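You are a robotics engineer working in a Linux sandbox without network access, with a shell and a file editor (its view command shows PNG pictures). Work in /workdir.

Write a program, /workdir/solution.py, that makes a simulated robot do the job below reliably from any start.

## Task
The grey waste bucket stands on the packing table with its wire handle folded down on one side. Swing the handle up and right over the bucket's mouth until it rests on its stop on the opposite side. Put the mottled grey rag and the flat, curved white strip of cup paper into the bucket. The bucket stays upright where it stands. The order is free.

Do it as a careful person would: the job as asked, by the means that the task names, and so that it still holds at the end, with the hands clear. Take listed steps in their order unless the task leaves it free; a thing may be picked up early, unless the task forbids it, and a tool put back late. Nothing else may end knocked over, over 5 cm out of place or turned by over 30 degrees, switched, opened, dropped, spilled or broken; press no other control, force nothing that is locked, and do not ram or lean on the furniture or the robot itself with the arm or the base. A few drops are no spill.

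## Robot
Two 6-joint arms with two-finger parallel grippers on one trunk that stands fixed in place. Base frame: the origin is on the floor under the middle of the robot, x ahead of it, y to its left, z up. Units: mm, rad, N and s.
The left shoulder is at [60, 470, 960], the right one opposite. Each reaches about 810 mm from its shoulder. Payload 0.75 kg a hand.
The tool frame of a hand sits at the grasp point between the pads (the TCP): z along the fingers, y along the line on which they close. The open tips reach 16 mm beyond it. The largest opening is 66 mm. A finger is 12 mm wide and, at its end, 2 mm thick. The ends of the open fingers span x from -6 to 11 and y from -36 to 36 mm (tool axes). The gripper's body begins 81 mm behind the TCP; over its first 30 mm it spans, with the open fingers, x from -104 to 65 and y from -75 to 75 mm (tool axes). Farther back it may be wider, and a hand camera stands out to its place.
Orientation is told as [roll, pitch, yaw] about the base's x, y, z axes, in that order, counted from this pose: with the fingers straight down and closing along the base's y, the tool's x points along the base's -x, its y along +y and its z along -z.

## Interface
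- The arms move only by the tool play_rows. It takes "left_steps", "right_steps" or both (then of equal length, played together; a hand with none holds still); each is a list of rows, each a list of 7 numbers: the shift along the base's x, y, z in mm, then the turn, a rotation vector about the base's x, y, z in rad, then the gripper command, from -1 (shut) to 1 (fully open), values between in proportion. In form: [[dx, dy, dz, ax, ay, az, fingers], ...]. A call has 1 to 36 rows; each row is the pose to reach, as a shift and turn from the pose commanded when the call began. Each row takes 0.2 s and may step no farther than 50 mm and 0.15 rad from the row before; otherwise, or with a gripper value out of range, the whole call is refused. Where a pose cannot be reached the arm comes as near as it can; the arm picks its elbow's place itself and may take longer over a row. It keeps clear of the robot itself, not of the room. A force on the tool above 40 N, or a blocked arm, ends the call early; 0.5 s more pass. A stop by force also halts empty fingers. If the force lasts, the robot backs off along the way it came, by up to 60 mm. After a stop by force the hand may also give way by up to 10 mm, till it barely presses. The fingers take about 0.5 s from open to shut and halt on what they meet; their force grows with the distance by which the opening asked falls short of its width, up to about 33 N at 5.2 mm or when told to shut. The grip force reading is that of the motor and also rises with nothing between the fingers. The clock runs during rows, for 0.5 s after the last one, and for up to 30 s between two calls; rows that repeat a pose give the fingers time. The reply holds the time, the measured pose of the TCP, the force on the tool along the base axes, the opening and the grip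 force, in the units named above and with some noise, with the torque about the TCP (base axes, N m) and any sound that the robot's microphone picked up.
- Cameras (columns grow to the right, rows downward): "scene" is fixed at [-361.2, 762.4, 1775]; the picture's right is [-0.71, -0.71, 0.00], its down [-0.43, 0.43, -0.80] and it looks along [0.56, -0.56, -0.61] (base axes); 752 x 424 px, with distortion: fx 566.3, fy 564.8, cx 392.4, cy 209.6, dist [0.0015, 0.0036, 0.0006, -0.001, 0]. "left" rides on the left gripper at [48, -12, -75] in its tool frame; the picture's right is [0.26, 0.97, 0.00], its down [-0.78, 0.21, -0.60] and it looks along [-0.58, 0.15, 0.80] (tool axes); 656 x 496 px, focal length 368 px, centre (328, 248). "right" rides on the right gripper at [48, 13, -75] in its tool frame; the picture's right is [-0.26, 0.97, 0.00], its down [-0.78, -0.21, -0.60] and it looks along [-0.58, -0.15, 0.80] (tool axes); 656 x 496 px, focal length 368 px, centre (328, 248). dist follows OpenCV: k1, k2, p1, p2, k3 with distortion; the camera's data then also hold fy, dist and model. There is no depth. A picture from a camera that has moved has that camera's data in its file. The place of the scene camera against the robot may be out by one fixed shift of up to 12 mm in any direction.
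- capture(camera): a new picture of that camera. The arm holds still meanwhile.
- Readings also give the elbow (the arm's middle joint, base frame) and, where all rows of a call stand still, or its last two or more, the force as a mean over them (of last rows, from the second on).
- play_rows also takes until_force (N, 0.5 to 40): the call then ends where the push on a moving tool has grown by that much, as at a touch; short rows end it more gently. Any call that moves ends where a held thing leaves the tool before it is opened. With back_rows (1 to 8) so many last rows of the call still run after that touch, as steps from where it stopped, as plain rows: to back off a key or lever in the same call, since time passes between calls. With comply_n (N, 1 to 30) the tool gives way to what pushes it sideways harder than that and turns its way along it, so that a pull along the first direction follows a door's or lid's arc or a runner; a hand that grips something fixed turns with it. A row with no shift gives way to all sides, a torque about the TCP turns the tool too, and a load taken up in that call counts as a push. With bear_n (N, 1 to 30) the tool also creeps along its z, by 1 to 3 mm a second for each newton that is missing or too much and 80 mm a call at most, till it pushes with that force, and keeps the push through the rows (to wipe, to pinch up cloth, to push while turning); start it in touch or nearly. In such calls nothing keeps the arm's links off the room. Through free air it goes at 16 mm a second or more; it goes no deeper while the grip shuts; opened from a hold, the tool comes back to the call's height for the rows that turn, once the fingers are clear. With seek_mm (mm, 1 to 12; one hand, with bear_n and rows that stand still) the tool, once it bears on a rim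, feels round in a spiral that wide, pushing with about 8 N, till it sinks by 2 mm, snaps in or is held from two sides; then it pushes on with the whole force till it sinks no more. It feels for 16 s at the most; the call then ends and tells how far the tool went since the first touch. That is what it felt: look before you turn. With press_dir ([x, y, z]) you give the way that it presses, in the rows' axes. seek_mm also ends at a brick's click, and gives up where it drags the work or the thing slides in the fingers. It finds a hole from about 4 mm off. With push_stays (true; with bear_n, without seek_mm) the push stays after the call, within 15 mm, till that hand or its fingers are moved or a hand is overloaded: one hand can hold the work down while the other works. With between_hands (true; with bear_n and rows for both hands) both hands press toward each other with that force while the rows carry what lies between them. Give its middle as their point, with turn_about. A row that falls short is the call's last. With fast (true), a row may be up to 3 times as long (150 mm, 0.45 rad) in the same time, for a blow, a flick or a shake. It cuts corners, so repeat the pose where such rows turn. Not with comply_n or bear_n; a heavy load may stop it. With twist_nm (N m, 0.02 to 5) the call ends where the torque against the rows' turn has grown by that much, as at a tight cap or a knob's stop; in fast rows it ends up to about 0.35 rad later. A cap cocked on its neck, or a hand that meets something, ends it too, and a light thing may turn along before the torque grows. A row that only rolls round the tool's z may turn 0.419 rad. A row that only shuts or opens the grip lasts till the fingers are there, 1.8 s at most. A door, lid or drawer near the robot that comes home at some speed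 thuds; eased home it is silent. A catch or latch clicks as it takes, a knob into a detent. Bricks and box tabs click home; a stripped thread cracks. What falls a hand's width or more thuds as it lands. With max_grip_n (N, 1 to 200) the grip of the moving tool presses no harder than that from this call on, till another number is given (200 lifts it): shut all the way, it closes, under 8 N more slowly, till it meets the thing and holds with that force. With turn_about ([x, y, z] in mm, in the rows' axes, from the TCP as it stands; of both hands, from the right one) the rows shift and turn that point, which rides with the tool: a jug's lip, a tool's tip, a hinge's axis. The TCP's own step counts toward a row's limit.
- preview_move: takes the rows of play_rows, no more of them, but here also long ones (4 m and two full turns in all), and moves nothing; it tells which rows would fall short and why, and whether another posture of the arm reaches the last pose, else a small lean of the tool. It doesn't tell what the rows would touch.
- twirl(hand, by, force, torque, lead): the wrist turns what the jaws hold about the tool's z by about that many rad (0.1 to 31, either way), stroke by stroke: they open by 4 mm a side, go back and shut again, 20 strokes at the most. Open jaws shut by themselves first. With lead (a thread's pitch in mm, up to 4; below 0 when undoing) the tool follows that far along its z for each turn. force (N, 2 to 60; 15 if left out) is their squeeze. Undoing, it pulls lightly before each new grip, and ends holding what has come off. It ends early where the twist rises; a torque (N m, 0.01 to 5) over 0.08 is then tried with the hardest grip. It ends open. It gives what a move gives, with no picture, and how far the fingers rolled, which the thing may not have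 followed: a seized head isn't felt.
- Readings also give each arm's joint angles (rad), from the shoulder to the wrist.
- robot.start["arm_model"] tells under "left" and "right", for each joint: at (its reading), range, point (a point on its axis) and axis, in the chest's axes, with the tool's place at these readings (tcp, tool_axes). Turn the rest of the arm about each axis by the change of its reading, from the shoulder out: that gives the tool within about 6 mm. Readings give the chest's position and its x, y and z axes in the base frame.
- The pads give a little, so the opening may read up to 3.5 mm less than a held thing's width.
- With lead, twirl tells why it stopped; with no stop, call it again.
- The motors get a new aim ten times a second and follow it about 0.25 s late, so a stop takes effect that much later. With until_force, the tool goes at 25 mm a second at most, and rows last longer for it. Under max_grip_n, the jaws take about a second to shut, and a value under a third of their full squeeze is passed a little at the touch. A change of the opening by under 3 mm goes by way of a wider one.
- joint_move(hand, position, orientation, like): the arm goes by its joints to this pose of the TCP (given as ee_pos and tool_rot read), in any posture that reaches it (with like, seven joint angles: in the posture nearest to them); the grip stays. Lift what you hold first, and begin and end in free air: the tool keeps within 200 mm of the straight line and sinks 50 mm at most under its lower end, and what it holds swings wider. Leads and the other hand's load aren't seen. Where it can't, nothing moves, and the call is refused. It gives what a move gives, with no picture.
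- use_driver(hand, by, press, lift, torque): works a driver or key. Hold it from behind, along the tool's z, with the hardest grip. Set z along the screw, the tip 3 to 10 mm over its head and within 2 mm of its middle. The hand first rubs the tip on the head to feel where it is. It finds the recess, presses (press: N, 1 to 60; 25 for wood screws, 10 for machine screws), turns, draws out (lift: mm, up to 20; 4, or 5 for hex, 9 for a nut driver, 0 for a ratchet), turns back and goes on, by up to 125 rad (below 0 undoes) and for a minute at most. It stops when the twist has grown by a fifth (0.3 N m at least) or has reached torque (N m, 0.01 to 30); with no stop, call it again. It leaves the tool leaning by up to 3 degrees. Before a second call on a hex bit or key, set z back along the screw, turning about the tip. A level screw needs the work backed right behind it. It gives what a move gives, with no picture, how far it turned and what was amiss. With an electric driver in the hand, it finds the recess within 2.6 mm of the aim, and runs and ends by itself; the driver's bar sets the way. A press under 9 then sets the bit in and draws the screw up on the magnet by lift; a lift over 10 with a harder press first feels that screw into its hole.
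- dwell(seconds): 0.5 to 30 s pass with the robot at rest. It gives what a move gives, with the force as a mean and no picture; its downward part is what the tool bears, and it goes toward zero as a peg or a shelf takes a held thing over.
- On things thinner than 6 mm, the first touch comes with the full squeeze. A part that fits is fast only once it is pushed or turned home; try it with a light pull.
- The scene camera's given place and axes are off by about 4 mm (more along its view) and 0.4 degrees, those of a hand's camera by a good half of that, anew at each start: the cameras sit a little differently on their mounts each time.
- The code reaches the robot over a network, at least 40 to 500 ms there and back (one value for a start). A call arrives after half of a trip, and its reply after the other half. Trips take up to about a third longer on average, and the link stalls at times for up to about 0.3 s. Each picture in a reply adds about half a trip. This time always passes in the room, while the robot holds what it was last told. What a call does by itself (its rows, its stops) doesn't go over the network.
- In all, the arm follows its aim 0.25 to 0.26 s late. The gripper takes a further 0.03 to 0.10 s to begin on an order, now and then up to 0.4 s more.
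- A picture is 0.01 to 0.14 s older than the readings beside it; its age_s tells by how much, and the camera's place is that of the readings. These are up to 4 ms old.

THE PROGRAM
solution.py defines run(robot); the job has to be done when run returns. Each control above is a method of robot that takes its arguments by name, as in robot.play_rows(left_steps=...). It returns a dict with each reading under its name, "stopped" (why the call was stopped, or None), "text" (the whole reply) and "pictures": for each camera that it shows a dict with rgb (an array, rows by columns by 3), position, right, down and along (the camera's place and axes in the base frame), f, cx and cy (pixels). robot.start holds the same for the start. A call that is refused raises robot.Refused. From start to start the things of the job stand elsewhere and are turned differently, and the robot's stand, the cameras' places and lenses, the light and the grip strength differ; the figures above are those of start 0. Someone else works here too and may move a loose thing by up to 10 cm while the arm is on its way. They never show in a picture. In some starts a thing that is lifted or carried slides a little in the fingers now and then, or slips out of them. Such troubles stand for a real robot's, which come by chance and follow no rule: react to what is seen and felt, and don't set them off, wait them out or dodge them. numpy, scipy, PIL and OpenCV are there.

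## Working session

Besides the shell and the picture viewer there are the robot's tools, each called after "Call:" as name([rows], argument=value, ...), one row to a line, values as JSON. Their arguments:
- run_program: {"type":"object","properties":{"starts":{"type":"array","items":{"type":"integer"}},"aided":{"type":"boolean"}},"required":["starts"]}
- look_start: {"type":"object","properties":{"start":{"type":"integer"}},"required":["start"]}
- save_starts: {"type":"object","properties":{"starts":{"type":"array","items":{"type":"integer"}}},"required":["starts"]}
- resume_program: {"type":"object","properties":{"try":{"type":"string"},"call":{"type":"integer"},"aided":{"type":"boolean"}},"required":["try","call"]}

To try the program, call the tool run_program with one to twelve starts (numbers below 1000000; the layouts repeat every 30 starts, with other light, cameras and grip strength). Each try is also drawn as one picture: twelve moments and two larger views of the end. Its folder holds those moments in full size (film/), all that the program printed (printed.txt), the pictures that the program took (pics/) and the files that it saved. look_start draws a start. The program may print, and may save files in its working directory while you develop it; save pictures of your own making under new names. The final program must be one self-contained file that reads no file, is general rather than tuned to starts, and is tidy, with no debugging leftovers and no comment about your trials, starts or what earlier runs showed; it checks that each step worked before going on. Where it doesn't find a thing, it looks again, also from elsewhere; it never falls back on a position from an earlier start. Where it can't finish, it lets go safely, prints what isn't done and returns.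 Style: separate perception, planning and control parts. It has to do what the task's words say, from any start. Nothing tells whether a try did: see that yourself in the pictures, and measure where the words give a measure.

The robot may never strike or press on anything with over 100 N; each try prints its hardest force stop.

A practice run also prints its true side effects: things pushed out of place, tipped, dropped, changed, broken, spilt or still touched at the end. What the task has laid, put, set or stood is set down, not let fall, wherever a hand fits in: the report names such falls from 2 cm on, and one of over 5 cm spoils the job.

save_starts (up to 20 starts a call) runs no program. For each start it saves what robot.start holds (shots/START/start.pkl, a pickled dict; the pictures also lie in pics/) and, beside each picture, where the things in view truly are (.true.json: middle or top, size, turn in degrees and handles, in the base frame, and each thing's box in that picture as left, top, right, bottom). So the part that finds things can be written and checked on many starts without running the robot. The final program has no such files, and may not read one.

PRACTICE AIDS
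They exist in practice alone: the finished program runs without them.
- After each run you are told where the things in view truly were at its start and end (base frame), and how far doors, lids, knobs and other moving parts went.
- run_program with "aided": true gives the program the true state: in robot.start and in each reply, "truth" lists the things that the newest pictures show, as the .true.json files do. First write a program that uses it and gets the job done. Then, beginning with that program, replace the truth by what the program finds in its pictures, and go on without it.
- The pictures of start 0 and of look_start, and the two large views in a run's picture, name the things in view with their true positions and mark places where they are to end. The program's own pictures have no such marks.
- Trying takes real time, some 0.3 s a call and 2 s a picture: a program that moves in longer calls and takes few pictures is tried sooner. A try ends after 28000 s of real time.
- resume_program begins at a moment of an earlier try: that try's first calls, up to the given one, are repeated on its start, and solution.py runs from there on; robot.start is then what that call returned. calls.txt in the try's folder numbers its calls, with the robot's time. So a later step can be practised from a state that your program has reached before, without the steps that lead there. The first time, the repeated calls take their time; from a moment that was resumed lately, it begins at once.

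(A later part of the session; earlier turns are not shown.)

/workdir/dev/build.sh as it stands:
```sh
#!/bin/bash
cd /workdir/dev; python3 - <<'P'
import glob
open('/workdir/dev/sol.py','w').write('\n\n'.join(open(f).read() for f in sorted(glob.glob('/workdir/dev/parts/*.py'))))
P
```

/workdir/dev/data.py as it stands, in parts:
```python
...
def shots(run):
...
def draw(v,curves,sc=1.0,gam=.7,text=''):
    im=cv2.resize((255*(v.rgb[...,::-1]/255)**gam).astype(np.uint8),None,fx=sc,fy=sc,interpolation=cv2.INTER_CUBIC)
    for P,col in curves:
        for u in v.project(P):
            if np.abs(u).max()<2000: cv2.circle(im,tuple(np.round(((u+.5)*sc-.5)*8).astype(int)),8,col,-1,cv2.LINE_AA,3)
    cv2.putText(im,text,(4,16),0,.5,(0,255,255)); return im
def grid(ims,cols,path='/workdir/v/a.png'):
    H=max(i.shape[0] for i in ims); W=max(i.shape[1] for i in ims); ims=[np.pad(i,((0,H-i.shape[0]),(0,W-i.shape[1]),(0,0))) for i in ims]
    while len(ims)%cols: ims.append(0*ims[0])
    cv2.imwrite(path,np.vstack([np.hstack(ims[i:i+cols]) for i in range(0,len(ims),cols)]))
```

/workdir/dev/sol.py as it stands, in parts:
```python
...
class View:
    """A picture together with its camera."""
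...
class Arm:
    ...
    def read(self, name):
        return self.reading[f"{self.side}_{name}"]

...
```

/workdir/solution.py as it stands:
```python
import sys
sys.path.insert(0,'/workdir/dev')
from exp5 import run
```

```bash
cd /workdir; cat dev/parts/c_swing.py
```

```text
# =============================================================================
# Planning
# =============================================================================

# ---- free moves -------------------------------------------------------------

CLUTTER_TOP = 905.0                      # cup stacks and the robot's own platform end below this
SEALER_CORNER, SEALER_TOP = (440.0, 235.0), 995.0    # the sealer's lever stands beyond this x and y


HAND = np.vstack([HAND_BODY, finger_points(FULL_OPENING)])


def arm_points(side, q):
    """Points on the hand and on the underside of the forearm."""
    elbow, wrist, tool = arm_chain(side, q)
    return np.vstack([tool.place(HAND), np.linspace(elbow, wrist, 8) - 40 * Z])


def room_to_bucket(points, bucket, top_radius=HANDLE_REACH):
    """How far the points stay from the bucket, taken as solid."""
    local = bucket.local(points)
    radius = np.interp(local[..., 2], (TABLE_Z - HINGE_Z, -50, -25), (FLOOR[0] + 2, RIM_INNER, top_radius))
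    return np.maximum(np.hypot(local[..., 0], local[..., 1]) - radius, local[..., 2] - RIM_TOP).min(-1)


def room_to_wall(points, bucket):
    """How far the points stay from the hollow bucket's wall, floor and handle."""
    local = bucket.local(points)
    radius, height = np.hypot(local[:, 0], local[:, 1]), local[:, 2]
    inner = np.interp(height, (FLOOR[1], 0), (FLOOR[0], RIM_INNER - 4))
    return min(np.max([inner - radius, radius - HANDLE_REACH, height - RIM_TOP], axis=0).min(), height.min() - FLOOR[1])


def room_to_sealer(points):
    return np.max([SEALER_CORNER[0] - points[:, 0], SEALER_CORNER[1] - points[:, 1],
                   points[:, 2] - SEALER_TOP], axis=0).min()


def room_in_air(side, q, bucket):
    points = arm_points(side, q)
    if bucket is None:
        return points[:, 2].min() - HINGE_Z - RIM_TOP
    return min(room_to_bucket(points, bucket), room_to_sealer(points),
               points[:, 2].min() - CLUTTER_TOP)


def route(side, start, goal, bucket):
    """Postures that lead from start to goal through free air, or None."""
    need = min(25.0, room_in_air(side, start, bucket) - 3, room_in_air(side, goal, bucket) - 3)

    def free(a, b):
        steps = np.linspace(a, b, 3 + int(np.abs(b - a).max() / 0.08))
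        return all(room_in_air(side, q, bucket) > need for q in steps)

    if free(start, goal):
        return [goal]
    rng = np.random.default_rng(0)
    for attempt in range(400):
        via = (start + goal) / 2 + rng.normal(size=6) * (0.1 + attempt / 300) - [0, 0.25, 0, 0, 0, 0]
        if joint_room(via) > 0.1 and abs(via[4]) > 0.2 and room_in_air(side, via, bucket) > 25 \
                and free(start, via) and free(via, goal):
            return [via, goal]
    return None


def nearest_posture(side, pose, near):
    return min(postures(side, pose), key=lambda q: np.abs(q - near).max(), default=None)


def track(side, poses, q):
    """The postures through these poses from q on, or None if the arm cannot follow them."""
    path = []
    for pose in poses:
        following = nearest_posture(side, pose, q)
        if following is None or np.abs(following - q).max() > 0.9:
            return None
        q = following
        path.append(q)


def ease(path):
    """How far a path stays from joint limits, a straight wrist and a straight elbow."""
    return min(min(map(joint_room, path)), np.abs(path[:, 4]).min() - 0.1, path[:, 2].min() - 0.4)


def plan_look(side, spot, distance, bucket, near, tried=(), least_lean=0.0):
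    """A posture from which the hand's camera looks down on the spot, unlike those tried; or None."""
    away = spot - SHOULDER[side]
    heading = np.arctan2(away[1], away[0])
    frame, found = axes_from(GAZE[side], Y).T, []
    for lean, roll in itertools.product(np.arange(least_lean, 0.85, 0.07), np.arange(0, 6.2, np.pi / 10)):
        sight = np.sin(lean) * level(heading) - np.cos(lean) * Z
        axes = axes_from(sight, level(heading + roll)) @ frame
        for q in postures(side, Pose(spot - distance * sight - axes @ EYE[side], axes)):
            if q[4] > 0 and ease(q[None]) > 0.15 and room_in_air(side, q, bucket) > 45:
                likeness = sum(max(0, 1.1 - np.abs(q - other).max()) for other in tried)
                found.append((lean + 0.03 * np.abs(q - near).sum() + likeness, q))
    return min(found, key=lambda choice: choice[0])[1] if found else None


# ---- the swing of the handle ------------------------------------------------
# The open fingers serve as a loose fork round the wire, so that the arm cannot
# drag the light bucket. The lower pad is a ramp that slopes down to the wall.

RAMP = np.radians(26)
# Stations of the lower fingertip, as (radius, height) in the bucket's frame.
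HOVER, CLOSE_BY = (190, 60), (170, -8)
UNDER_WIRE = ((147, -35), (144, -27), (142, -19))
PAST_RIM = ((141, -13), (141, -7), (141, -1), (141, 5), (141, 11), (140.5, 17), (139.5, 23), (135, 29))
DOWN_TO_STOP = ((120, 43), (129, 36), (138, 29), (147, 25), (165, 27))
CARRY = np.radians(np.r_[24:70:2, 70:139:3])


class Scoop:
    """Tool poses, in the bucket's frame, that bring the lower fingertip under the wire."""

    def __init__(self, bearing, heading, lower, ramp):
        self.out = level(bearing)
        self.slant = abs(wrap(heading - bearing - np.pi))
        normal = np.cos(ramp) * Z - np.sin(ramp) * self.out
        forward = level(heading) - Z * (level(heading) @ normal) / normal[2]
        self.axes = axes_from(forward, -lower * normal)
        self.tip = np.array([TIP_X[0], lower * FULL_OPENING / 2, TIP_Z])    # its innermost corner

    def spot(self, radius, height):
        return self.out * radius + Z * height

    def pose(self, radius, height):
        return Pose(self.spot(radius, height) - self.axes @ self.tip, self.axes)


class Swing:
    """One way of cranking the handle over: the tool points along the hinge line, its camera outermost."""

    def __init__(self, hinge, along, veer, ramp):
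        self.hinge, self.along = hinge, along               # hinge: the sign of its y
        headings = -hinge * np.pi / 2 + np.array(veer)
        self.lift = Scoop(hinge * (np.pi / 2 - along[0]), headings[0], -hinge, RAMP)
        self.land = Scoop(hinge * (np.pi / 2 + along[1]), headings[1], hinge, ramp)
        self.upright = axes_from(np.cos(0.55) * level(headings.mean()) - np.sin(0.55) * Z, -hinge * X)

    def carry(self, swing):
        """The tool pose and the opening with the handle at this swing.

        The wire is let deep into the fork only as its weight comes off the pad.
        """
        def by_angle(degrees, values):
            return np.interp(np.degrees(swing), degrees, values)

        along = by_angle((70, 110), self.along)
        wire = handle_point(swing, along if self.hinge < 0 else np.pi - along)
        end = self.lift if swing < np.pi / 2 else self.land
        axes = Pose(wire, self.upright).toward(Pose(wire, end.axes), by_angle((42, 90, 138), (1, 0, 1))).R
        opening = by_angle((45, 75, 110, 135), (FULL_OPENING, 34, 34, FULL_OPENING))
        inward = unit(axes[:, 1] * (wire @ axes[:, 1]) - wire)
        depth = by_angle((21, 45, 60, 85, 105, 138), (8.5, 13, 17, 28, 28, 21))
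        across = -self.hinge * (opening / 2 - 2) * by_angle((70, 110), (1, -1))
        return Pose(wire + depth * inward - axes @ [TIP_X[0], across, TIP_Z], axes), opening

    def outline(self):
        return ([self.lift.pose(*s) for s in (HOVER, CLOSE_BY, UNDER_WIRE[0], PAST_RIM[2], PAST_RIM[-1])]
                + [self.carry(s)[0] for s in np.radians(np.arange(42, 139, 12))]
                + [self.land.pose(*s) for s in (DOWN_TO_STOP[1], DOWN_TO_STOP[-1], HOVER)])


def plan_swings(bucket):
    """Feasible (side, swing, first posture) choices, the best first."""
    found = []
    veers = [v for v in itertools.product(np.radians(np.arange(-32, 33, 8)), repeat=2) if abs(v[0] - v[1]) < 0.5]
    alongs = np.radians([(40, 40), (52, 40), (40, 52), (52, 52)])
    for hinge, along, veer, ramp in itertools.product((-1, 1), alongs, veers, (RAMP, 1.5 * RAMP)):
        swing = Swing(hinge, along, veer, ramp)
        if swing.lift.slant > np.radians(61) or swing.land.slant > np.radians(69):
            continue
        poses = [bucket @ pose for pose in swing.outline()]
        body = np.vstack([pose.place(HAND_BODY) for pose in poses])
        room = room_to_bucket(body, bucket, RIM_OUTER)
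        if room < 14 or room_to_sealer(body) < 0:
            continue
        for side in SIDES:
            for q in postures(side, poses[0]):
                path = track(side, poses, q)
                if path is not None:
                    merit = (min(ease(path), 0.3) + 0.005 * min(room, 26) - 0.12 * swing.lift.slant
                             - 0.04 * swing.land.slant - 0.05 * abs(veer[0] - veer[1]) + 0.15 * along.sum())
                    found.append((merit, side, swing, q))
    return [choice[1:] for choice in sorted(found, key=lambda choice: -choice[0])]


# ---- picking from the table -------------------------------------------------
# A hold is (spot on the table, heading of the line on which the fingers close, cost).

APPROACH = 185.0                         # the hand comes in and leaves along its fingers by this much


def rag_holds(rag):
    depth = cv2.distanceTransform(ndimage.binary_fill_holes(rag.mask).astype(np.uint8), cv2.DIST_L2, 5) * CELL
    spots = rag.table.points[::6, ::6][depth[::6, ::6] >= min(30, 0.6 * depth.max())]
    return [(spot, heading, 0.35 * np.linalg.norm(spot - rag.pose.p))
            for spot in spots for heading in np.arange(0, 6.2, np.pi / 8)]


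def paper_holds(paper):
    """The fingers must close across the strip, where they catch its edges and fold it."""
    across = np.arctan2(paper.pose.R[1, 1], paper.pose.R[0, 1])
    return [(paper.pose.place(paper_point(angle)), across - angle + flip, 0.35 * PAPER_RADIUS * abs(angle))
            for angle in np.linspace(-0.24, 0.24, 9) for flip in (0, np.pi)]


def backed(pose, distance):
    return pose.shifted(-distance * pose.R[:, 2])


def plan_pick(side, holds, lying, bucket):
    """The tool pose, tips on the table, that keeps farthest from all else; with the posture above it. Or None."""
    clutter = lying.table.clutter_distance(lying.mask)
    swept = np.vstack([HAND - [0, 0, back] for back in (0, 60, 120)])
    choices = []
    for (spot, heading, cost), tilt in itertools.product(holds, (0, -0.22, 0.22, -0.45, 0.45)):
        axes = about_z(heading - np.pi / 2) @ about_y(tilt) @ DOWN
        lowest = max(TIP_X, key=lambda x: -x * axes[2, 0]) if tilt else np.mean(TIP_X)
        pose = Pose(spot - axes @ [lowest, 0, TIP_Z], axes)
        points = pose.place(swept)
        low = points[points[:, 2] < CLUTTER_TOP + 15]
        room = min(ndimage.map_coordinates(clutter, lying.table.cells(low).T, order=0, mode="nearest").min(),
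                   low[:, 0].min() - PLATFORM_EDGE, room_to_bucket(points, bucket), room_to_sealer(points) + 15)
        if room > 12:
            choices.append((min(room, 50) - cost - 45 * abs(tilt) + 3 * axes[1, 1], pose))
    for _, pose in sorted(choices, key=lambda choice: -choice[0]):
        for q in postures(side, backed(pose, APPROACH)):
            path = track(side, [backed(pose, back) for back in (APPROACH, 90, 0)], q)
            if q[4] > 0 and path is not None and ease(path) > 0.12 and room_in_air(side, q, bucket) > 10:
                return pose, q
    return None


# ---- laying a thing into the bucket -----------------------------------------

def room_inside(side, q, bucket):
    elbow, wrist, tool = arm_chain(side, q)
    return min(room_to_wall(tool.place(HAND), bucket), room_to_wall(np.linspace(elbow, wrist, 12), bucket) - 38)


def plan_stow(side, bucket, near, hang, stray):
    """Tool poses from above the mouth down to the deepest safe one, with the first posture; or None.

    The thing hangs down by hang, and may be let go up to stray off the bucket's axis.
    """
    away = bucket.p - SHOULDER[side]
    heading = np.arctan2(away[1], away[0])
    entry_height, found = RIM_TOP + hang + 15, []
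    for tilt, roll, short in itertools.product(np.arange(0, 1.1, 0.13), np.arange(-2.8, 2.9, 0.35),
                                               np.linspace(-0.6, 1, 5) * stray):
        axes = about_z(heading) @ about_y(-tilt) @ DOWN @ about_z(roll)
        if abs(axes[2, 1]) > 0.55:                       # the thing would stay on the lower finger
            continue
        entry = Pose(bucket.p + entry_height * Z - stray * level(heading), axes)
        q = nearest_posture(side, entry, near)
        if q is None or q[4] < 0 or ease(q[None]) < 0.1:
            continue
        poses, last = [entry], q
        for height in np.arange(RIM_TOP + 60, FLOOR[1] + 0.6 * hang, -12):
            pose = Pose(bucket.p + height * Z - short * level(heading), axes)
            last = nearest_posture(side, pose, last)
            if last is None or ease(last[None]) < 0.1 or room_inside(side, last, bucket) < 24:
                break
            poses.append(pose)
        if len(poses) > 1:
            found.append((poses[-1].p[2] + 0.3 * abs(short) + 25 * tilt + 4 * np.abs(q - near).sum(), poses, q))
    return min(found, key=lambda choice: choice[0])[1:] if found else None
```

```bash
cd /workdir; cat dev/parts/d_arm.py
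```

```text
# =============================================================================
# Control
# =============================================================================


class Setback(Exception):
    """A step did not work out."""


class Slip(Setback):
    """The fingers felt their load go; it may only have shifted or folded."""


JOINT_PLAY = np.array([6, 38, 16, 5, 7, 5]) * 1e-3    # how far an aim must reverse before its joint follows
EMPTY_OPENING = 0.6                                   # shut fingers read less than this with nothing between them


class Arm:
    """One arm. It corrects its readings by what it has seen, and leads each joint by that joint's lag."""

    def __init__(self, robot, side, calibration):
        self.robot, self.side, self.calibration = robot, side, calibration
        self.reading = robot.start
        self.aim = self.angles()                 # what the motors were last told
        self.sense = np.zeros(6)                 # the way in which each joint was last driven
        self.opening = FULL_OPENING
        self.finger_shifts = []
        self.parked = True

    # ---- sensing

    def read(self, name):
        return self.reading[f"{self.side}_{name}"]

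    def read_pose(self):
        return Pose(np.array(self.read("ee_pos"), float),
                    Rotation.from_euler("xyz", self.read("tool_rot")).as_matrix() @ DOWN)

    def angles(self):
        coarse = np.delete(self.read("joint angles"), 2) * JOINT_SIGN[self.side]
        fine = nearest_posture(self.side, self.read_pose(), coarse)
        return fine if fine is not None and np.abs(fine - coarse).max() < 0.01 else coarse

    def posture(self):
        return self.angles() + self.calibration.offsets[self.side]

    def pose(self):
        return tool_pose(self.side, self.posture())

    def look(self):
        """A view from the open hand. Its fingers show how the camera really sits on it."""
        picture = self.robot.capture(camera=self.side)["pictures"][self.side]
        shift = find_fingers(picture, self.read_pose()) if len(self.finger_shifts) < 7 else None
        if shift is not None:
            self.finger_shifts.append(shift)
        view = View(picture, self.side)
        mount = self.read_pose().inverse() @ view.frame
        view.frame = self.pose() @ mount.shifted(-np.median(self.finger_shifts or [np.zeros(3)], axis=0))
        return view

    def learn(self, bucket):
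        """Calibrate on the bucket as just seen; gives its pose by the corrected readings."""
        seen = self.pose().inverse() @ bucket
        self.calibration.add(self.side, self.angles(), seen)
        note('   cal', self.calibration.sightings[-1].unmoved, *(np.round(o * 1000).astype(int) for o in self.calibration.offsets.values()))
        return self.pose() @ seen

    def holds_something(self):
        if self.opening > 0:
            return False
        self.reading = self.robot.dwell(seconds=1.0)
        note('   width', self.read('opening'), self.read('grasp_force'))
        return self.read("opening") > EMPTY_OPENING

    # ---- moving

    def command(self, control, **arguments):
        try:
            self.reading = control(**arguments)
        except self.robot.Refused as refusal:
            raise Setback(f"the {self.side} arm refused a move: {refusal}") from refusal
        stop = self.reading["stopped"]
        if stop:
            note('   STOP', stop[:90], self.read('force'))
            self.aim = self.angles()
            raise (Slip if "left the tool" in stop else Setback)(f"the {self.side} arm was stopped: {stop}")

    def stops_to(self, goal, bucket):
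        stops = None if goal is None else route(self.side, self.posture(), goal, bucket)
        if stops is None:
            raise Setback(f"there is no free way for the {self.side} arm")
        self.parked = False
        return stops

    def travel(self, goal, bucket):
        """Go to a posture through free air."""
        for q in self.stops_to(goal, bucket):
            aim = np.clip(q - self.calibration.offsets[self.side], JOINT_LOW + 0.02, JOINT_HIGH - 0.02)
            before, pose = self.posture(), tool_pose(self.side, aim)
            self.command(self.robot.joint_move, hand=self.side, position=pose.p.tolist(),
                         orientation=Rotation.from_matrix(pose.R @ DOWN).as_euler("xyz").tolist(),
                         like=np.insert(aim * JOINT_SIGN[self.side], 2, 0.0).tolist())
            self.aim, self.sense = aim, np.sign(q - before)
            if np.abs(self.posture() - q).max() > 0.15:
                self.aim = self.angles()
                raise Setback(f"the {self.side} arm did not get through")

    def glide(self, goal, bucket):
        """Like travel, but slowly, for carrying."""
        for q in self.stops_to(goal, bucket):
            start, way = self.posture(), np.linalg.norm(tool_pose(self.side, q).p - self.pose().p)
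            count = 2 + int(np.abs(q - start).max() / 0.09 + way / 60)
            self.follow([tool_pose(self.side, between) for between in np.linspace(start, q, count)[1:]])

    def park(self, bucket):
        if not self.parked:
            self.travel(REST, bucket)
            self.parked = True

    def rows(self, rows, **options):
        self.command(self.robot.play_rows, **{f"{self.side}_steps": rows}, **options)

    def play(self, aims, openings):
        """Send the motors through these postures."""
        steps, last, opening = [], tool_pose(self.side, self.aim), self.opening
        origin = last
        for aim, following in zip(aims, openings):
            line = last.line_to(tool_pose(self.side, aim), 45, 0.14)
            steps += zip(line, np.linspace(opening, following, len(line) + 1)[1:])
            last, opening = line[-1], following
        for first in range(0, len(steps), 36):
            batch = steps[first:first + 36]
            self.rows([[*map(float, pose.p - origin.p), *map(float, turn_vector(pose.R @ origin.R.T)),
                        float(2 * width / FULL_OPENING - 1)] for pose, width in batch])
            origin, self.opening = batch[-1]
        self.aim = aims[-1]

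    def follow(self, poses, openings=None):
        """Take the tool through these poses, with these openings of the fingers."""
        q = self.posture()
        path = track(self.side, poses, q)
        if path is None:
            raise Setback(f"a pose is out of the {self.side} arm's reach")
        lag, aims = q - self.aim, []
        for target in path:
            moving = np.abs(target - q) > 0.0012
            sense = np.where(moving, np.sign(target - q), self.sense)
            lag = lag - (sense - self.sense) * JOINT_PLAY / 2
            q, self.sense = np.where(moving, target, q), sense
            aims.append(q - lag)
        try:
            self.play(aims, [self.opening] * len(aims) if openings is None else openings)
        except Slip:
            if self.opening == 0 and not self.holds_something():
                raise
            done = 1 + np.abs(path - self.posture()).max(1).argmin()
            if done < len(poses):
                self.follow(poses[done:], openings and openings[done:])
        if np.linalg.norm(self.pose().p - poses[-1].p) > 35:
            raise Setback(f"the {self.side} arm did not get through")

    def move(self, pose, step=15.0):
        self.follow(self.pose().line_to(pose, step))

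    def creep(self, point, goal, step=4.0):
        """Bring a point of the tool to the goal by a pure shift, which spares the wrist any reversal."""
        pose = self.pose()
        self.move(pose.shifted(goal - pose.place(point)), step)

    def grip(self, opening, rows=3, **options):
        self.opening = opening
        for _ in range(6):
            try:
                return self.rows([[0, 0, 0, 0, 0, 0, float(2 * opening / FULL_OPENING - 1)]] * rows, **options)
            except Slip:                         # paper that buckles or cloth that folds feels like one
                continue

    def pinch(self):
        """Press the open fingertips lightly on the table and shut them there."""
        self.grip(FULL_OPENING, 6, bear_n=4, press_dir=[0, 0, -1])
        self.grip(0.65 * FULL_OPENING, 2)
        self.grip(0.0)
```

```bash
cd /workdir; cat dev/parts/e_job.py; cat dev/drive.py dev/rec.py dev/data.py dev/exp5.py
```

```text
# hang: how far it dangles below the fingers; stray: how far off the bucket's axis it may be let go
Thing = namedtuple("Thing", "name find recheck in_bucket holds hang stray")
RAG = Thing("rag", find_rag, recheck_rag, rag_in_bucket, rag_holds, 140, 70)
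PAPER = Thing("paper strip", find_paper, recheck_paper, paper_in_bucket, paper_holds, 70, 35)

BUCKET_SPOTS = ((450, 50), (450, -130), (450, 200), (600, 50), (320, 50))
TABLE_SPOTS = ((320, 240), (320, -240), (280, 60), (280, -60), (330, 430), (330, -400), (500, 240), (500, -200))


class Job:
    def __init__(self, robot):
        calibration = Calibration()
        self.arms = {side: Arm(robot, side, calibration) for side in SIDES}
        self.bucket = None
        self.spout = np.pi                       # its bearing in the bucket's frame
        self.handle_touched = False
        self.last_seen = {}

    def other(self, arm):
        return self.arms[SIDES[1 - SIDES.index(arm.side)]]

    def use(self, side):
        """This arm, with the other one out of its way."""
        self.other(self.arms[side]).park(self.bucket)
        return self.arms[side]

    def look_down(self, side, spot, distance, tried):
        arm = self.use(side)
        q = plan_look(side, spot, distance, self.bucket, arm.posture(), tried)
        arm.travel(q, self.bucket)
        tried.append(q)
        return arm.look()

    def withdraw(self, arm):
        """Open the hand and draw it back along its fingers until it is in free air."""
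        arm.grip(FULL_OPENING)
        for _ in range(5):
            if room_in_air(arm.side, arm.posture(), self.bucket) > 20:
                return
            arm.move(backed(arm.pose(), 40).shifted(8 * Z))

    # ---- the bucket

    def bucket_axes(self):
        return np.eye(3) if self.bucket is None else self.bucket.R

    def note_bucket(self, arm, body):
        """Take the bucket's place from its body's pose in a view from above; gives that pose corrected."""
        body = arm.learn(body)
        self.bucket = Pose(np.array([*body.p[:2], HINGE_Z]), self.bucket_axes())
        note('over', arm.side, body.p, B=self.bucket)
        return body

    def bucket_views(self, sides):
        """Look down with these arms in turn; yields the arm, its view and the body's pose where it shows."""
        spots = itertools.cycle([np.array([*spot, HINGE_Z]) for spot in BUCKET_SPOTS])
        spot = next(spots) if self.bucket is None else self.bucket.p
        tried = {side: [] for side in SIDES}
        for side in sides:
            try:
                view = self.look_down(side, spot, 440, tried[side])
            except Setback as setback:
                note('no look', setback)
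                continue
            body = search_bucket(view, self.bucket_axes())
            if body is not None:
                yield self.arms[side], view, body
            spot = next(spots) if body is None else self.bucket.p

    def find_bucket(self, sides):
        """Look with these arms, and go on until the bucket's spout, and so its hinge line, has been seen."""
        best = 0.3
        for count, (arm, view, body) in enumerate(self.bucket_views(sides + SIDES * 4), 1):
            body, sure = find_spout(view, body)
            if sure > 0.3:
                body, _ = fit_bucket(view, body.spun(np.pi - self.spout), self.spout, doubt(0.008, 2), body.p)
            body = self.note_bucket(arm, body)
            note('   spout %.2f' % sure)
            if sure > best:
                best, self.bucket = sure, Pose(self.bucket.p, axes_from(Z, body.R[:, 1]))
            if count >= len(sides) and best > 0.3:
                return
        raise Setback("the bucket was not found")

    def sight_bucket(self, arm, spread, swings=(FIRST_STOP, LAST_STOP), touching=False):
        """Bring the bucket's pose up to date from close by; gives the view and the pose in it."""
        view = arm.look()
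        pose, sure = fit_bucket(view, self.bucket, self.spout, spread, arm.pose().p, swings)
        if sure < SURE_FIT:
            wider = fit_bucket(view, self.bucket, self.spout, doubt(0.03, 14), arm.pose().p, swings)
            note('   wider %.2f %.2f' % (sure, wider[1]))
            if wider[1] > sure + 0.08:
                pose, sure = wider
        if sure < GOOD_FIT:
            raise Setback("the bucket is not where it was")
        jump = pose.p - self.bucket.p
        self.bucket = pose if touching else arm.learn(pose)
        note('sight', '%.2f' % sure, 'jump', jump, 'h %.2f/%.2f' % (handle_support(view, pose, FIRST_STOP), handle_support(view, pose, LAST_STOP)), B=self.bucket)
        return view, pose

    # ---- the handle

    def handle_rests(self, arm, stop, spread):
        """Whether the hand, hovering on that side, sees the handle on that stop."""
        view, pose = self.sight_bucket(arm, spread)
        return handle_support(view, pose, stop) > 0.4

    def scoop_handle(self, arm, scoop):
        arm.move(self.bucket @ scoop.pose(*CLOSE_BY), 8)
        self.sight_bucket(arm, doubt(0.012, 2.5), [FIRST_STOP])
        arm.move(self.bucket @ scoop.pose(*UNDER_WIRE[0]), 6)
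        for station in UNDER_WIRE[1:]:
            arm.creep(scoop.tip, self.bucket.place(scoop.spot(*station)))
            self.sight_bucket(arm, doubt(0.008, 1.5), [FIRST_STOP])
        self.handle_touched = True
        for station in PAST_RIM:
            arm.creep(scoop.tip, self.bucket.place(scoop.spot(*station)), 3)
        view, pose = self.sight_bucket(arm, doubt(0.012, 2.5), [], touching=True)
        if handle_support(view, pose, FIRST_STOP) > 0.35:
            raise Setback("the wire slipped off the finger")

    def crank_handle(self, arm, swing):
        self.scoop_handle(arm, swing.lift)
        for part in np.array_split(CARRY, 4):
            poses, openings = zip(*map(swing.carry, part))
            arm.follow([self.bucket @ pose for pose in poses], openings)
        self.sight_bucket(arm, doubt(0.02, 5), [], touching=True)
        for station in DOWN_TO_STOP:
            arm.creep(swing.land.tip, self.bucket.place(swing.land.spot(*station)))
        arm.move(self.bucket @ swing.land.pose(*HOVER))

    def try_swing(self, arm, swing, q):
        arm.travel(q, self.bucket)
        if self.handle_rests(arm, FIRST_STOP, doubt(0.025, 8)):
            self.crank_handle(arm, swing)
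        else:
            arm.travel(nearest_posture(arm.side, self.bucket @ swing.land.pose(*HOVER), q), self.bucket)
        if not self.handle_rests(arm, LAST_STOP, doubt(0.015, 4)):
            raise Setback("it is not on its far stop")
        if not self.handle_touched:
            self.bucket, self.spout = self.bucket.spun(np.pi), np.pi - self.spout
            raise Setback("it starts on the other side")

    def swing_handle(self):
        sides = ("left", "left", "right", "right")
        for _ in range(6):
            self.find_bucket(sides)
            choices = plan_swings(self.bucket)
            if not choices:
                raise Setback("the handle is out of reach")
            side, swing, q = choices[0]
            note('swing', side, swing.hinge, np.degrees([*swing.along, swing.lift.slant, swing.land.slant]))
            arm, sides = self.use(side), (side,)
            try:
                return self.try_swing(arm, swing, q)
            except Setback as setback:
                print(f"Handle: {setback}.")
                self.withdraw(arm)
        raise Setback("every attempt failed")

    # ---- the rag and the paper

    def search_table(self, thing):
        """How the thing lies on the table."""
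        spots = [np.array([*spot, TABLE_Z]) for spot in TABLE_SPOTS]
        if thing.name in self.last_seen:
            spots.sort(key=lambda spot: np.linalg.norm(spot - self.last_seen[thing.name]))
        for spot in spots:
            try:
                table = TableMap(self.look_down("left" if spot[1] > 0 else "right", spot, 560, []), self.bucket, spot)
            except Setback as setback:
                note('no look', setback)
                continue
            found = {other.name: other.find(table) for other in (RAG, PAPER)}
            self.last_seen.update({name: lying.pose.p for name, lying in found.items() if lying})
            if found[thing.name]:
                return found[thing.name]
        raise Setback("it was not found")

    def pick_up(self, arm, thing, lying, grasp, above):
        """Gives the tool pose in which the thing was grasped."""
        hold = lying.pose.inverse() @ grasp
        note('pick', thing.name, lying.pose.p, grasp.p, grasp.R[:, 2], grasp.R[:, 1])
        arm.travel(above, self.bucket)
        for back in (90, 40, 14):
            pose = thing.recheck(arm.look(), self.bucket, lying, grasp.p)
            if pose is None:
                raise Setback("it is no longer where it lay")
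            lying, grasp = lying._replace(pose=pose), pose @ hold
            arm.move(backed(grasp, back), 15 if back > 20 else 6)
        arm.creep(np.zeros(3), backed(grasp, 5).p)
        arm.pinch()
        note('   pinch', lying.pose.p, grasp.local(arm.pose().p), arm.read('opening'))
        if not arm.holds_something():
            raise Setback("the fingers missed it")
        return arm.pose()

    def carry_over(self, arm, thing):
        """Hold the thing over the bucket's mouth; gives the poses that lead down from there."""
        plan = plan_stow(arm.side, self.bucket, arm.posture(), thing.hang, thing.stray)
        if plan is None:
            raise Setback("the bucket's mouth is out of reach")
        poses, entry = plan
        arm.glide(entry, self.bucket)
        return poses

    def watch_bucket(self, carrier, thing):
        """Let the other hand see, past the carrying one, where the bucket stands now."""
        watcher = self.other(carrier)
        view = watcher.look()
        view.blank(carrier.pose().place(HAND))
        view.blank(carrier.pose().p + box_points((-40, 40), (-40, 40), (-thing.hang, 0), (2, 2, 2)))
        body = search_bucket(view, self.bucket_axes())
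        if body is None:
            raise Setback("the bucket is not where it was")
        self.note_bucket(watcher, body)

    def lay_in(self, arm, thing):
        arm.move(backed(arm.pose(), APPROACH), 20)
        pose = arm.pose()
        rise = [pose.shifted(up * Z) for up in np.arange(25, HINGE_Z + RIM_TOP + thing.hang + 40 - pose.p[2], 25)]
        while track(arm.side, rise, arm.posture()) is None:
            rise.pop()
        if rise:
            arm.follow(rise)
        self.carry_over(arm, thing)
        note('   carrying', arm.read('opening'), arm.pose().p, snap=arm)
        self.watch_bucket(arm, thing)
        poses = self.carry_over(arm, thing)
        try:
            arm.move(poses[1])
            for first in range(1, len(poses), 5):
                arm.follow(poses[first:first + 5])
                note('      lower', arm.pose().p - poses[first:first + 5][-1].p)
            note('   deep', poses[-1].p, arm.pose().p, arm.read('opening'), snap=arm)
            arm.grip(FULL_OPENING, 5)
        finally:
            passed = [pose for pose in poses[:0:-1] if pose.p[2] > arm.pose().p[2]]
            arm.follow(passed + poses[1].line_to(poses[0], 30))

    def put_back(self, arm, grasp, above):
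        arm.glide(above, self.bucket)
        arm.move(backed(grasp, 10))

    def fetch(self, thing):
        """One attempt to bring the thing from the table into the bucket."""
        lying = self.search_table(thing)
        for side in sorted(SIDES, key=lambda side: np.linalg.norm(SHOULDER[side] - lying.pose.p)):
            plan = plan_pick(side, thing.holds(lying), lying, self.bucket)
            if plan is not None:
                break
        else:
            raise Setback("there is no room to grasp it")
        arm, (grasp, above) = self.use(side), plan
        watcher = self.other(arm)
        try:
            watcher.travel(plan_look(watcher.side, self.bucket.p, 500, self.bucket, REST, least_lean=0.63), self.bucket)
            grasp = self.pick_up(arm, thing, lying, grasp, above)
            self.lay_in(arm, thing)
        except Setback as setback:
            print(f"{thing.name.capitalize()}: {setback}.")
            note('   at', arm.pose().p, snap=arm)
            self.last_seen[thing.name] = arm.pose().p
            if arm.holds_something():
                self.put_back(arm, grasp, above)
            self.withdraw(arm)

    def seen_in_bucket(self, thing):
        sides = sorted(SIDES, key=lambda side: np.linalg.norm(SHOULDER[side] - self.bucket.p))
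        for arm, view, body in itertools.islice(self.bucket_views(sides * 3), 2):
            self.note_bucket(arm, body)
            if thing.in_bucket(view, body):
                return True
        return False

    def put_away(self, thing):
        if self.bucket is None:
            raise Setback("the bucket was not found")
        for _ in range(5):
            self.fetch(thing)
            if self.seen_in_bucket(thing):
                return
        raise Setback("every attempt failed")

    def clear_hands(self):
        for arm in self.arms.values():
            if not arm.parked:
                self.withdraw(arm)
                arm.park(self.bucket)


def run(robot):
    job = Job(robot)
    steps = (("swing the handle over", job.swing_handle),
             ("put the rag into the bucket", lambda: job.put_away(RAG)),
             ("put the paper strip into the bucket", lambda: job.put_away(PAPER)),
             ("take the hands away", job.clear_hands))
    for name, step in steps:
        try:
            step()
            print(f"Done: {name}.")
        except Setback as setback:
            print(f"NOT DONE: {name} ({setback}).")
"""practice wrapper: logs calls and notes; the truth is only written beside the notes"""
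import sol, numpy as np, traceback
from rec import Rec
np.set_printoptions(precision=1,suppress=True,linewidth=170)
def run(robot):
    robot=Rec(robot); out=open('o.txt','w')
    def note(*a,B=None,snap=None):
        if snap is not None: robot.tag=str(a[0]).strip(); robot.capture(camera=snap.side); robot.tag=''
        s=''; b=robot.truth.get('waste bucket')
        if b and (B is not None or snap is not None):
            s=' T %s %s/%s h%.0f'%(b['centre'][:2],b['yaw'],b['tilt'],90-robot.truth.get('waste bucket handle',{}).get('now',np.nan))
            if B is not None: s+=' err %s %.1f'%(B.p-[*b['centre'][:2],995],(np.degrees(np.arctan2(B.R[1,0],B.R[0,0]))+90-b['yaw']+180)%360-180)
        elif B is not None: s=' B %s %.1f'%(B.p,np.degrees(np.arctan2(B.R[1,0],B.R[0,0]))+90)
        print(robot.n,'%.0fs'%robot.last['time'],*a,s,file=out,flush=True)
    sol.note=note; sol.print=lambda *a:(print(*a),note('PRINT',*a))
    try: sol.run(robot)
    except Exception: print(traceback.format_exc()[-700:]); note(traceback.format_exc())
    finally: robot.save()
import pickle, numpy as np
class Rec:
    """wraps the robot, records replies, keeps the truth"""
    def __init__(s,r):
        s._r=r; s.start=r.start; s.Refused=r.Refused; s.truth={}; s.log=[]; s.last=r.start; s.tag=''; s._note(r.start); s.n=0
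    def _note(s,rep):
        for t in rep.get('truth',[]) or []: s.truth[t['name']]=t
        s.fresh={t['name']:t for t in rep.get('truth',[]) or []}
    def __getattr__(s,name):
        f=getattr(s._r,name)
        def g(**k):
            rep=f(**k); s._note(rep); s.n+=1
            if 'left_ee_pos' in rep: s.last=rep
            s.log.append(dict(n=s.n,call=name,args=k,tag=s.tag,rep=dict(rep),last={a:b for a,b in s.last.items() if a not in('pictures','truth')},truth=dict(s.truth)))
            return rep
        return g
    def save(s): pickle.dump(s.log,open('log.pkl','wb'))
from sol import *
import pickle,glob
np.set_printoptions(precision=1,suppress=True,linewidth=170)
def bpose(b): return Pose(np.array([*b['centre'][:2],995.]),about_z(np.radians(b['yaw'])-np.pi/2))
def rpose(l,h): return Pose(np.array(l[h+'_ee_pos'],float),Rotation.from_euler('xyz',l[h+'_tool_rot']).as_matrix()@DOWN)
def shots(run):
    out=[]
    for l in pickle.load(open(f'/workdir/runs/{run}/log.pkl','rb')):
        if 'call' in l:
            if l['call']!='capture' or l['args']['camera']=='scene': continue
            h=l['args']['camera']; pic=l['rep']['pictures'][h]; tool=rpose(l['last'],h)
        else: h=l['h']; pic=l['pic']; tool=Pose(*l['pose'])
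        T=l['truth']; now=T.get('waste bucket handle',{}).get('now',93)
        out.append(dict(run=run,tag=l['tag'],side=h,pic=pic,tool=tool,B=bpose(T['waste bucket']) if 'waste bucket' in T else None,swing=np.radians(90-now),truth=T,n=l.get('n')))
    return out
def ring(r,z,a): return np.stack([r*np.cos(a),r*np.sin(a),z+0*a],-1)
def draw(v,curves,sc=1.0,gam=.7,text=''):
    im=cv2.resize((255*(v.rgb[...,::-1]/255)**gam).astype(np.uint8),None,fx=sc,fy=sc,interpolation=cv2.INTER_CUBIC)
    for P,col in curves:
        for u in v.project(P):
            if np.abs(u).max()<2000: cv2.circle(im,tuple(np.round(((u+.5)*sc-.5)*8).astype(int)),8,col,-1,cv2.LINE_AA,3)
    cv2.putText(im,text,(4,16),0,.5,(0,255,255)); return im
def grid(ims,cols,path='/workdir/v/a.png'):
    H=max(i.shape[0] for i in ims); W=max(i.shape[1] for i in ims); ims=[np.pad(i,((0,H-i.shape[0]),(0,W-i.shape[1]),(0,0))) for i in ims]
    while len(ims)%cols: ims.append(0*ims[0])
    cv2.imwrite(path,np.vstack([np.hstack(ims[i:i+cols]) for i in range(0,len(ims),cols)]))
"""practice only: lets each thing fall once on its way, to see the recovery"""
import sol, drive, numpy as np
from sol import *
def run(robot):
    def run2(robot):
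        job=Job(robot); job.find_bucket(("left","right"))
        for a in job.arms.values():
            a.grip(0.); a.holds_something(); a.holds_something(); a.grip(FULL_OPENING)
        dropped=set(); lay=Job.lay_in
        def lay_in(self,arm,thing):
            if thing.name in dropped: return lay(self,arm,thing)
            dropped.add(thing.name); arm.move(backed(arm.pose(),APPROACH),20); arm.move(arm.pose().shifted([20,0,110]),25)
            arm.grip(FULL_OPENING); arm.grip(0.); raise Slip('let fall')
        Job.lay_in=lay_in
        for th in (RAG,PAPER):
            try: job.put_away(th); sol.print('ok',th.name)
            except Setback as e: sol.print('FAILED',th.name,e)
        job.clear_hands()
    sol.run=run2; drive.run(robot)
```

```bash
cd /workdir/dev; cat > release.py <<'E'
import re,subprocess
subprocess.run(['bash','/workdir/dev/build.sh'])
L=[l for l in open('/workdir/dev/sol.py').read().split('\n') if not re.match(r'\s*(note\(|jump = )',l)]
out=[]
for i,l in enumerate(L):
    if 'as setback:' in l:
        ind=len(l)-len(l.lstrip()); body=[]
        for m in L[i+1:]:
            if m.strip() and len(m)-len(m.lstrip())<=ind: break
            body.append(m)
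        if not any('setback' in m for m in body): l=l.replace(' as setback','')
    out.append(l)
open('/workdir/solution.py','w').write('\n'.join(out))
E
python3 release.py; cd ..; python3 -m pyflakes solution.py 2>&1 | head; grep -n "note(" solution.py; python3 -c "import solution"; wc -l solution.py; ls runs | tail -20
cd dev; cat > t28.py <<'E'
from data import *
ims=[]
for run,ns in (('012_start65',(108,110,112)),('012_start73',(137,139,141)),('012_start88',(107,109,111))):
    for s in shots(run):
        if s['n'] in ns:
            v=View(s['pic'],s['side']); ims.append(draw(v,[],0.8,1.0,'%s %d %s'%(run,s['n'],s['side'])))
            print(run,s['n'],{k:(t.get('centre'),t.get('size'),t.get('yaw')) for k,t in s['truth'].items() if 'paper' in k})
grid(ims,3)
E
python3 t28.py
```

```text
python3.13: No module named pyflakes
1451 solution.py
008_start36
008_start37
008_start39
008_start41
008_start42
008_start43
008_start44
008_start45
008_start46
008_start47
009_start1
009_start2
010_start2
011_start62
011_start63
011_start77
011_start84
012_start65
012_start73
012_start88
012_start65 108 {'paper cup blank': ([367.0, 289.0, 761.0], None, None)}
012_start65 110 {'paper cup blank': ([367.0, 289.0, 761.0], None, None)}
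012_start65 112 {'paper cup blank': ([367.0, 289.0, 761.0], None, None)}
012_start73 137 {'paper cup blank': ([291.0, 299.0, 761.0], None, None)}
012_start73 139 {'paper cup blank': ([291.0, 299.0, 761.0], None, None)}
012_start73 141 {'paper cup blank': ([291.0, 299.0, 761.0], None, None)}
012_start88 107 {'paper cup blank': ([287.0, 310.0, 760.0], None, None)}
012_start88 109 {'paper cup blank': ([287.0, 310.0, 760.0], None, None)}
012_start88 111 {'paper cup blank': ([287.0, 310.0, 760.0], None, None)}
```

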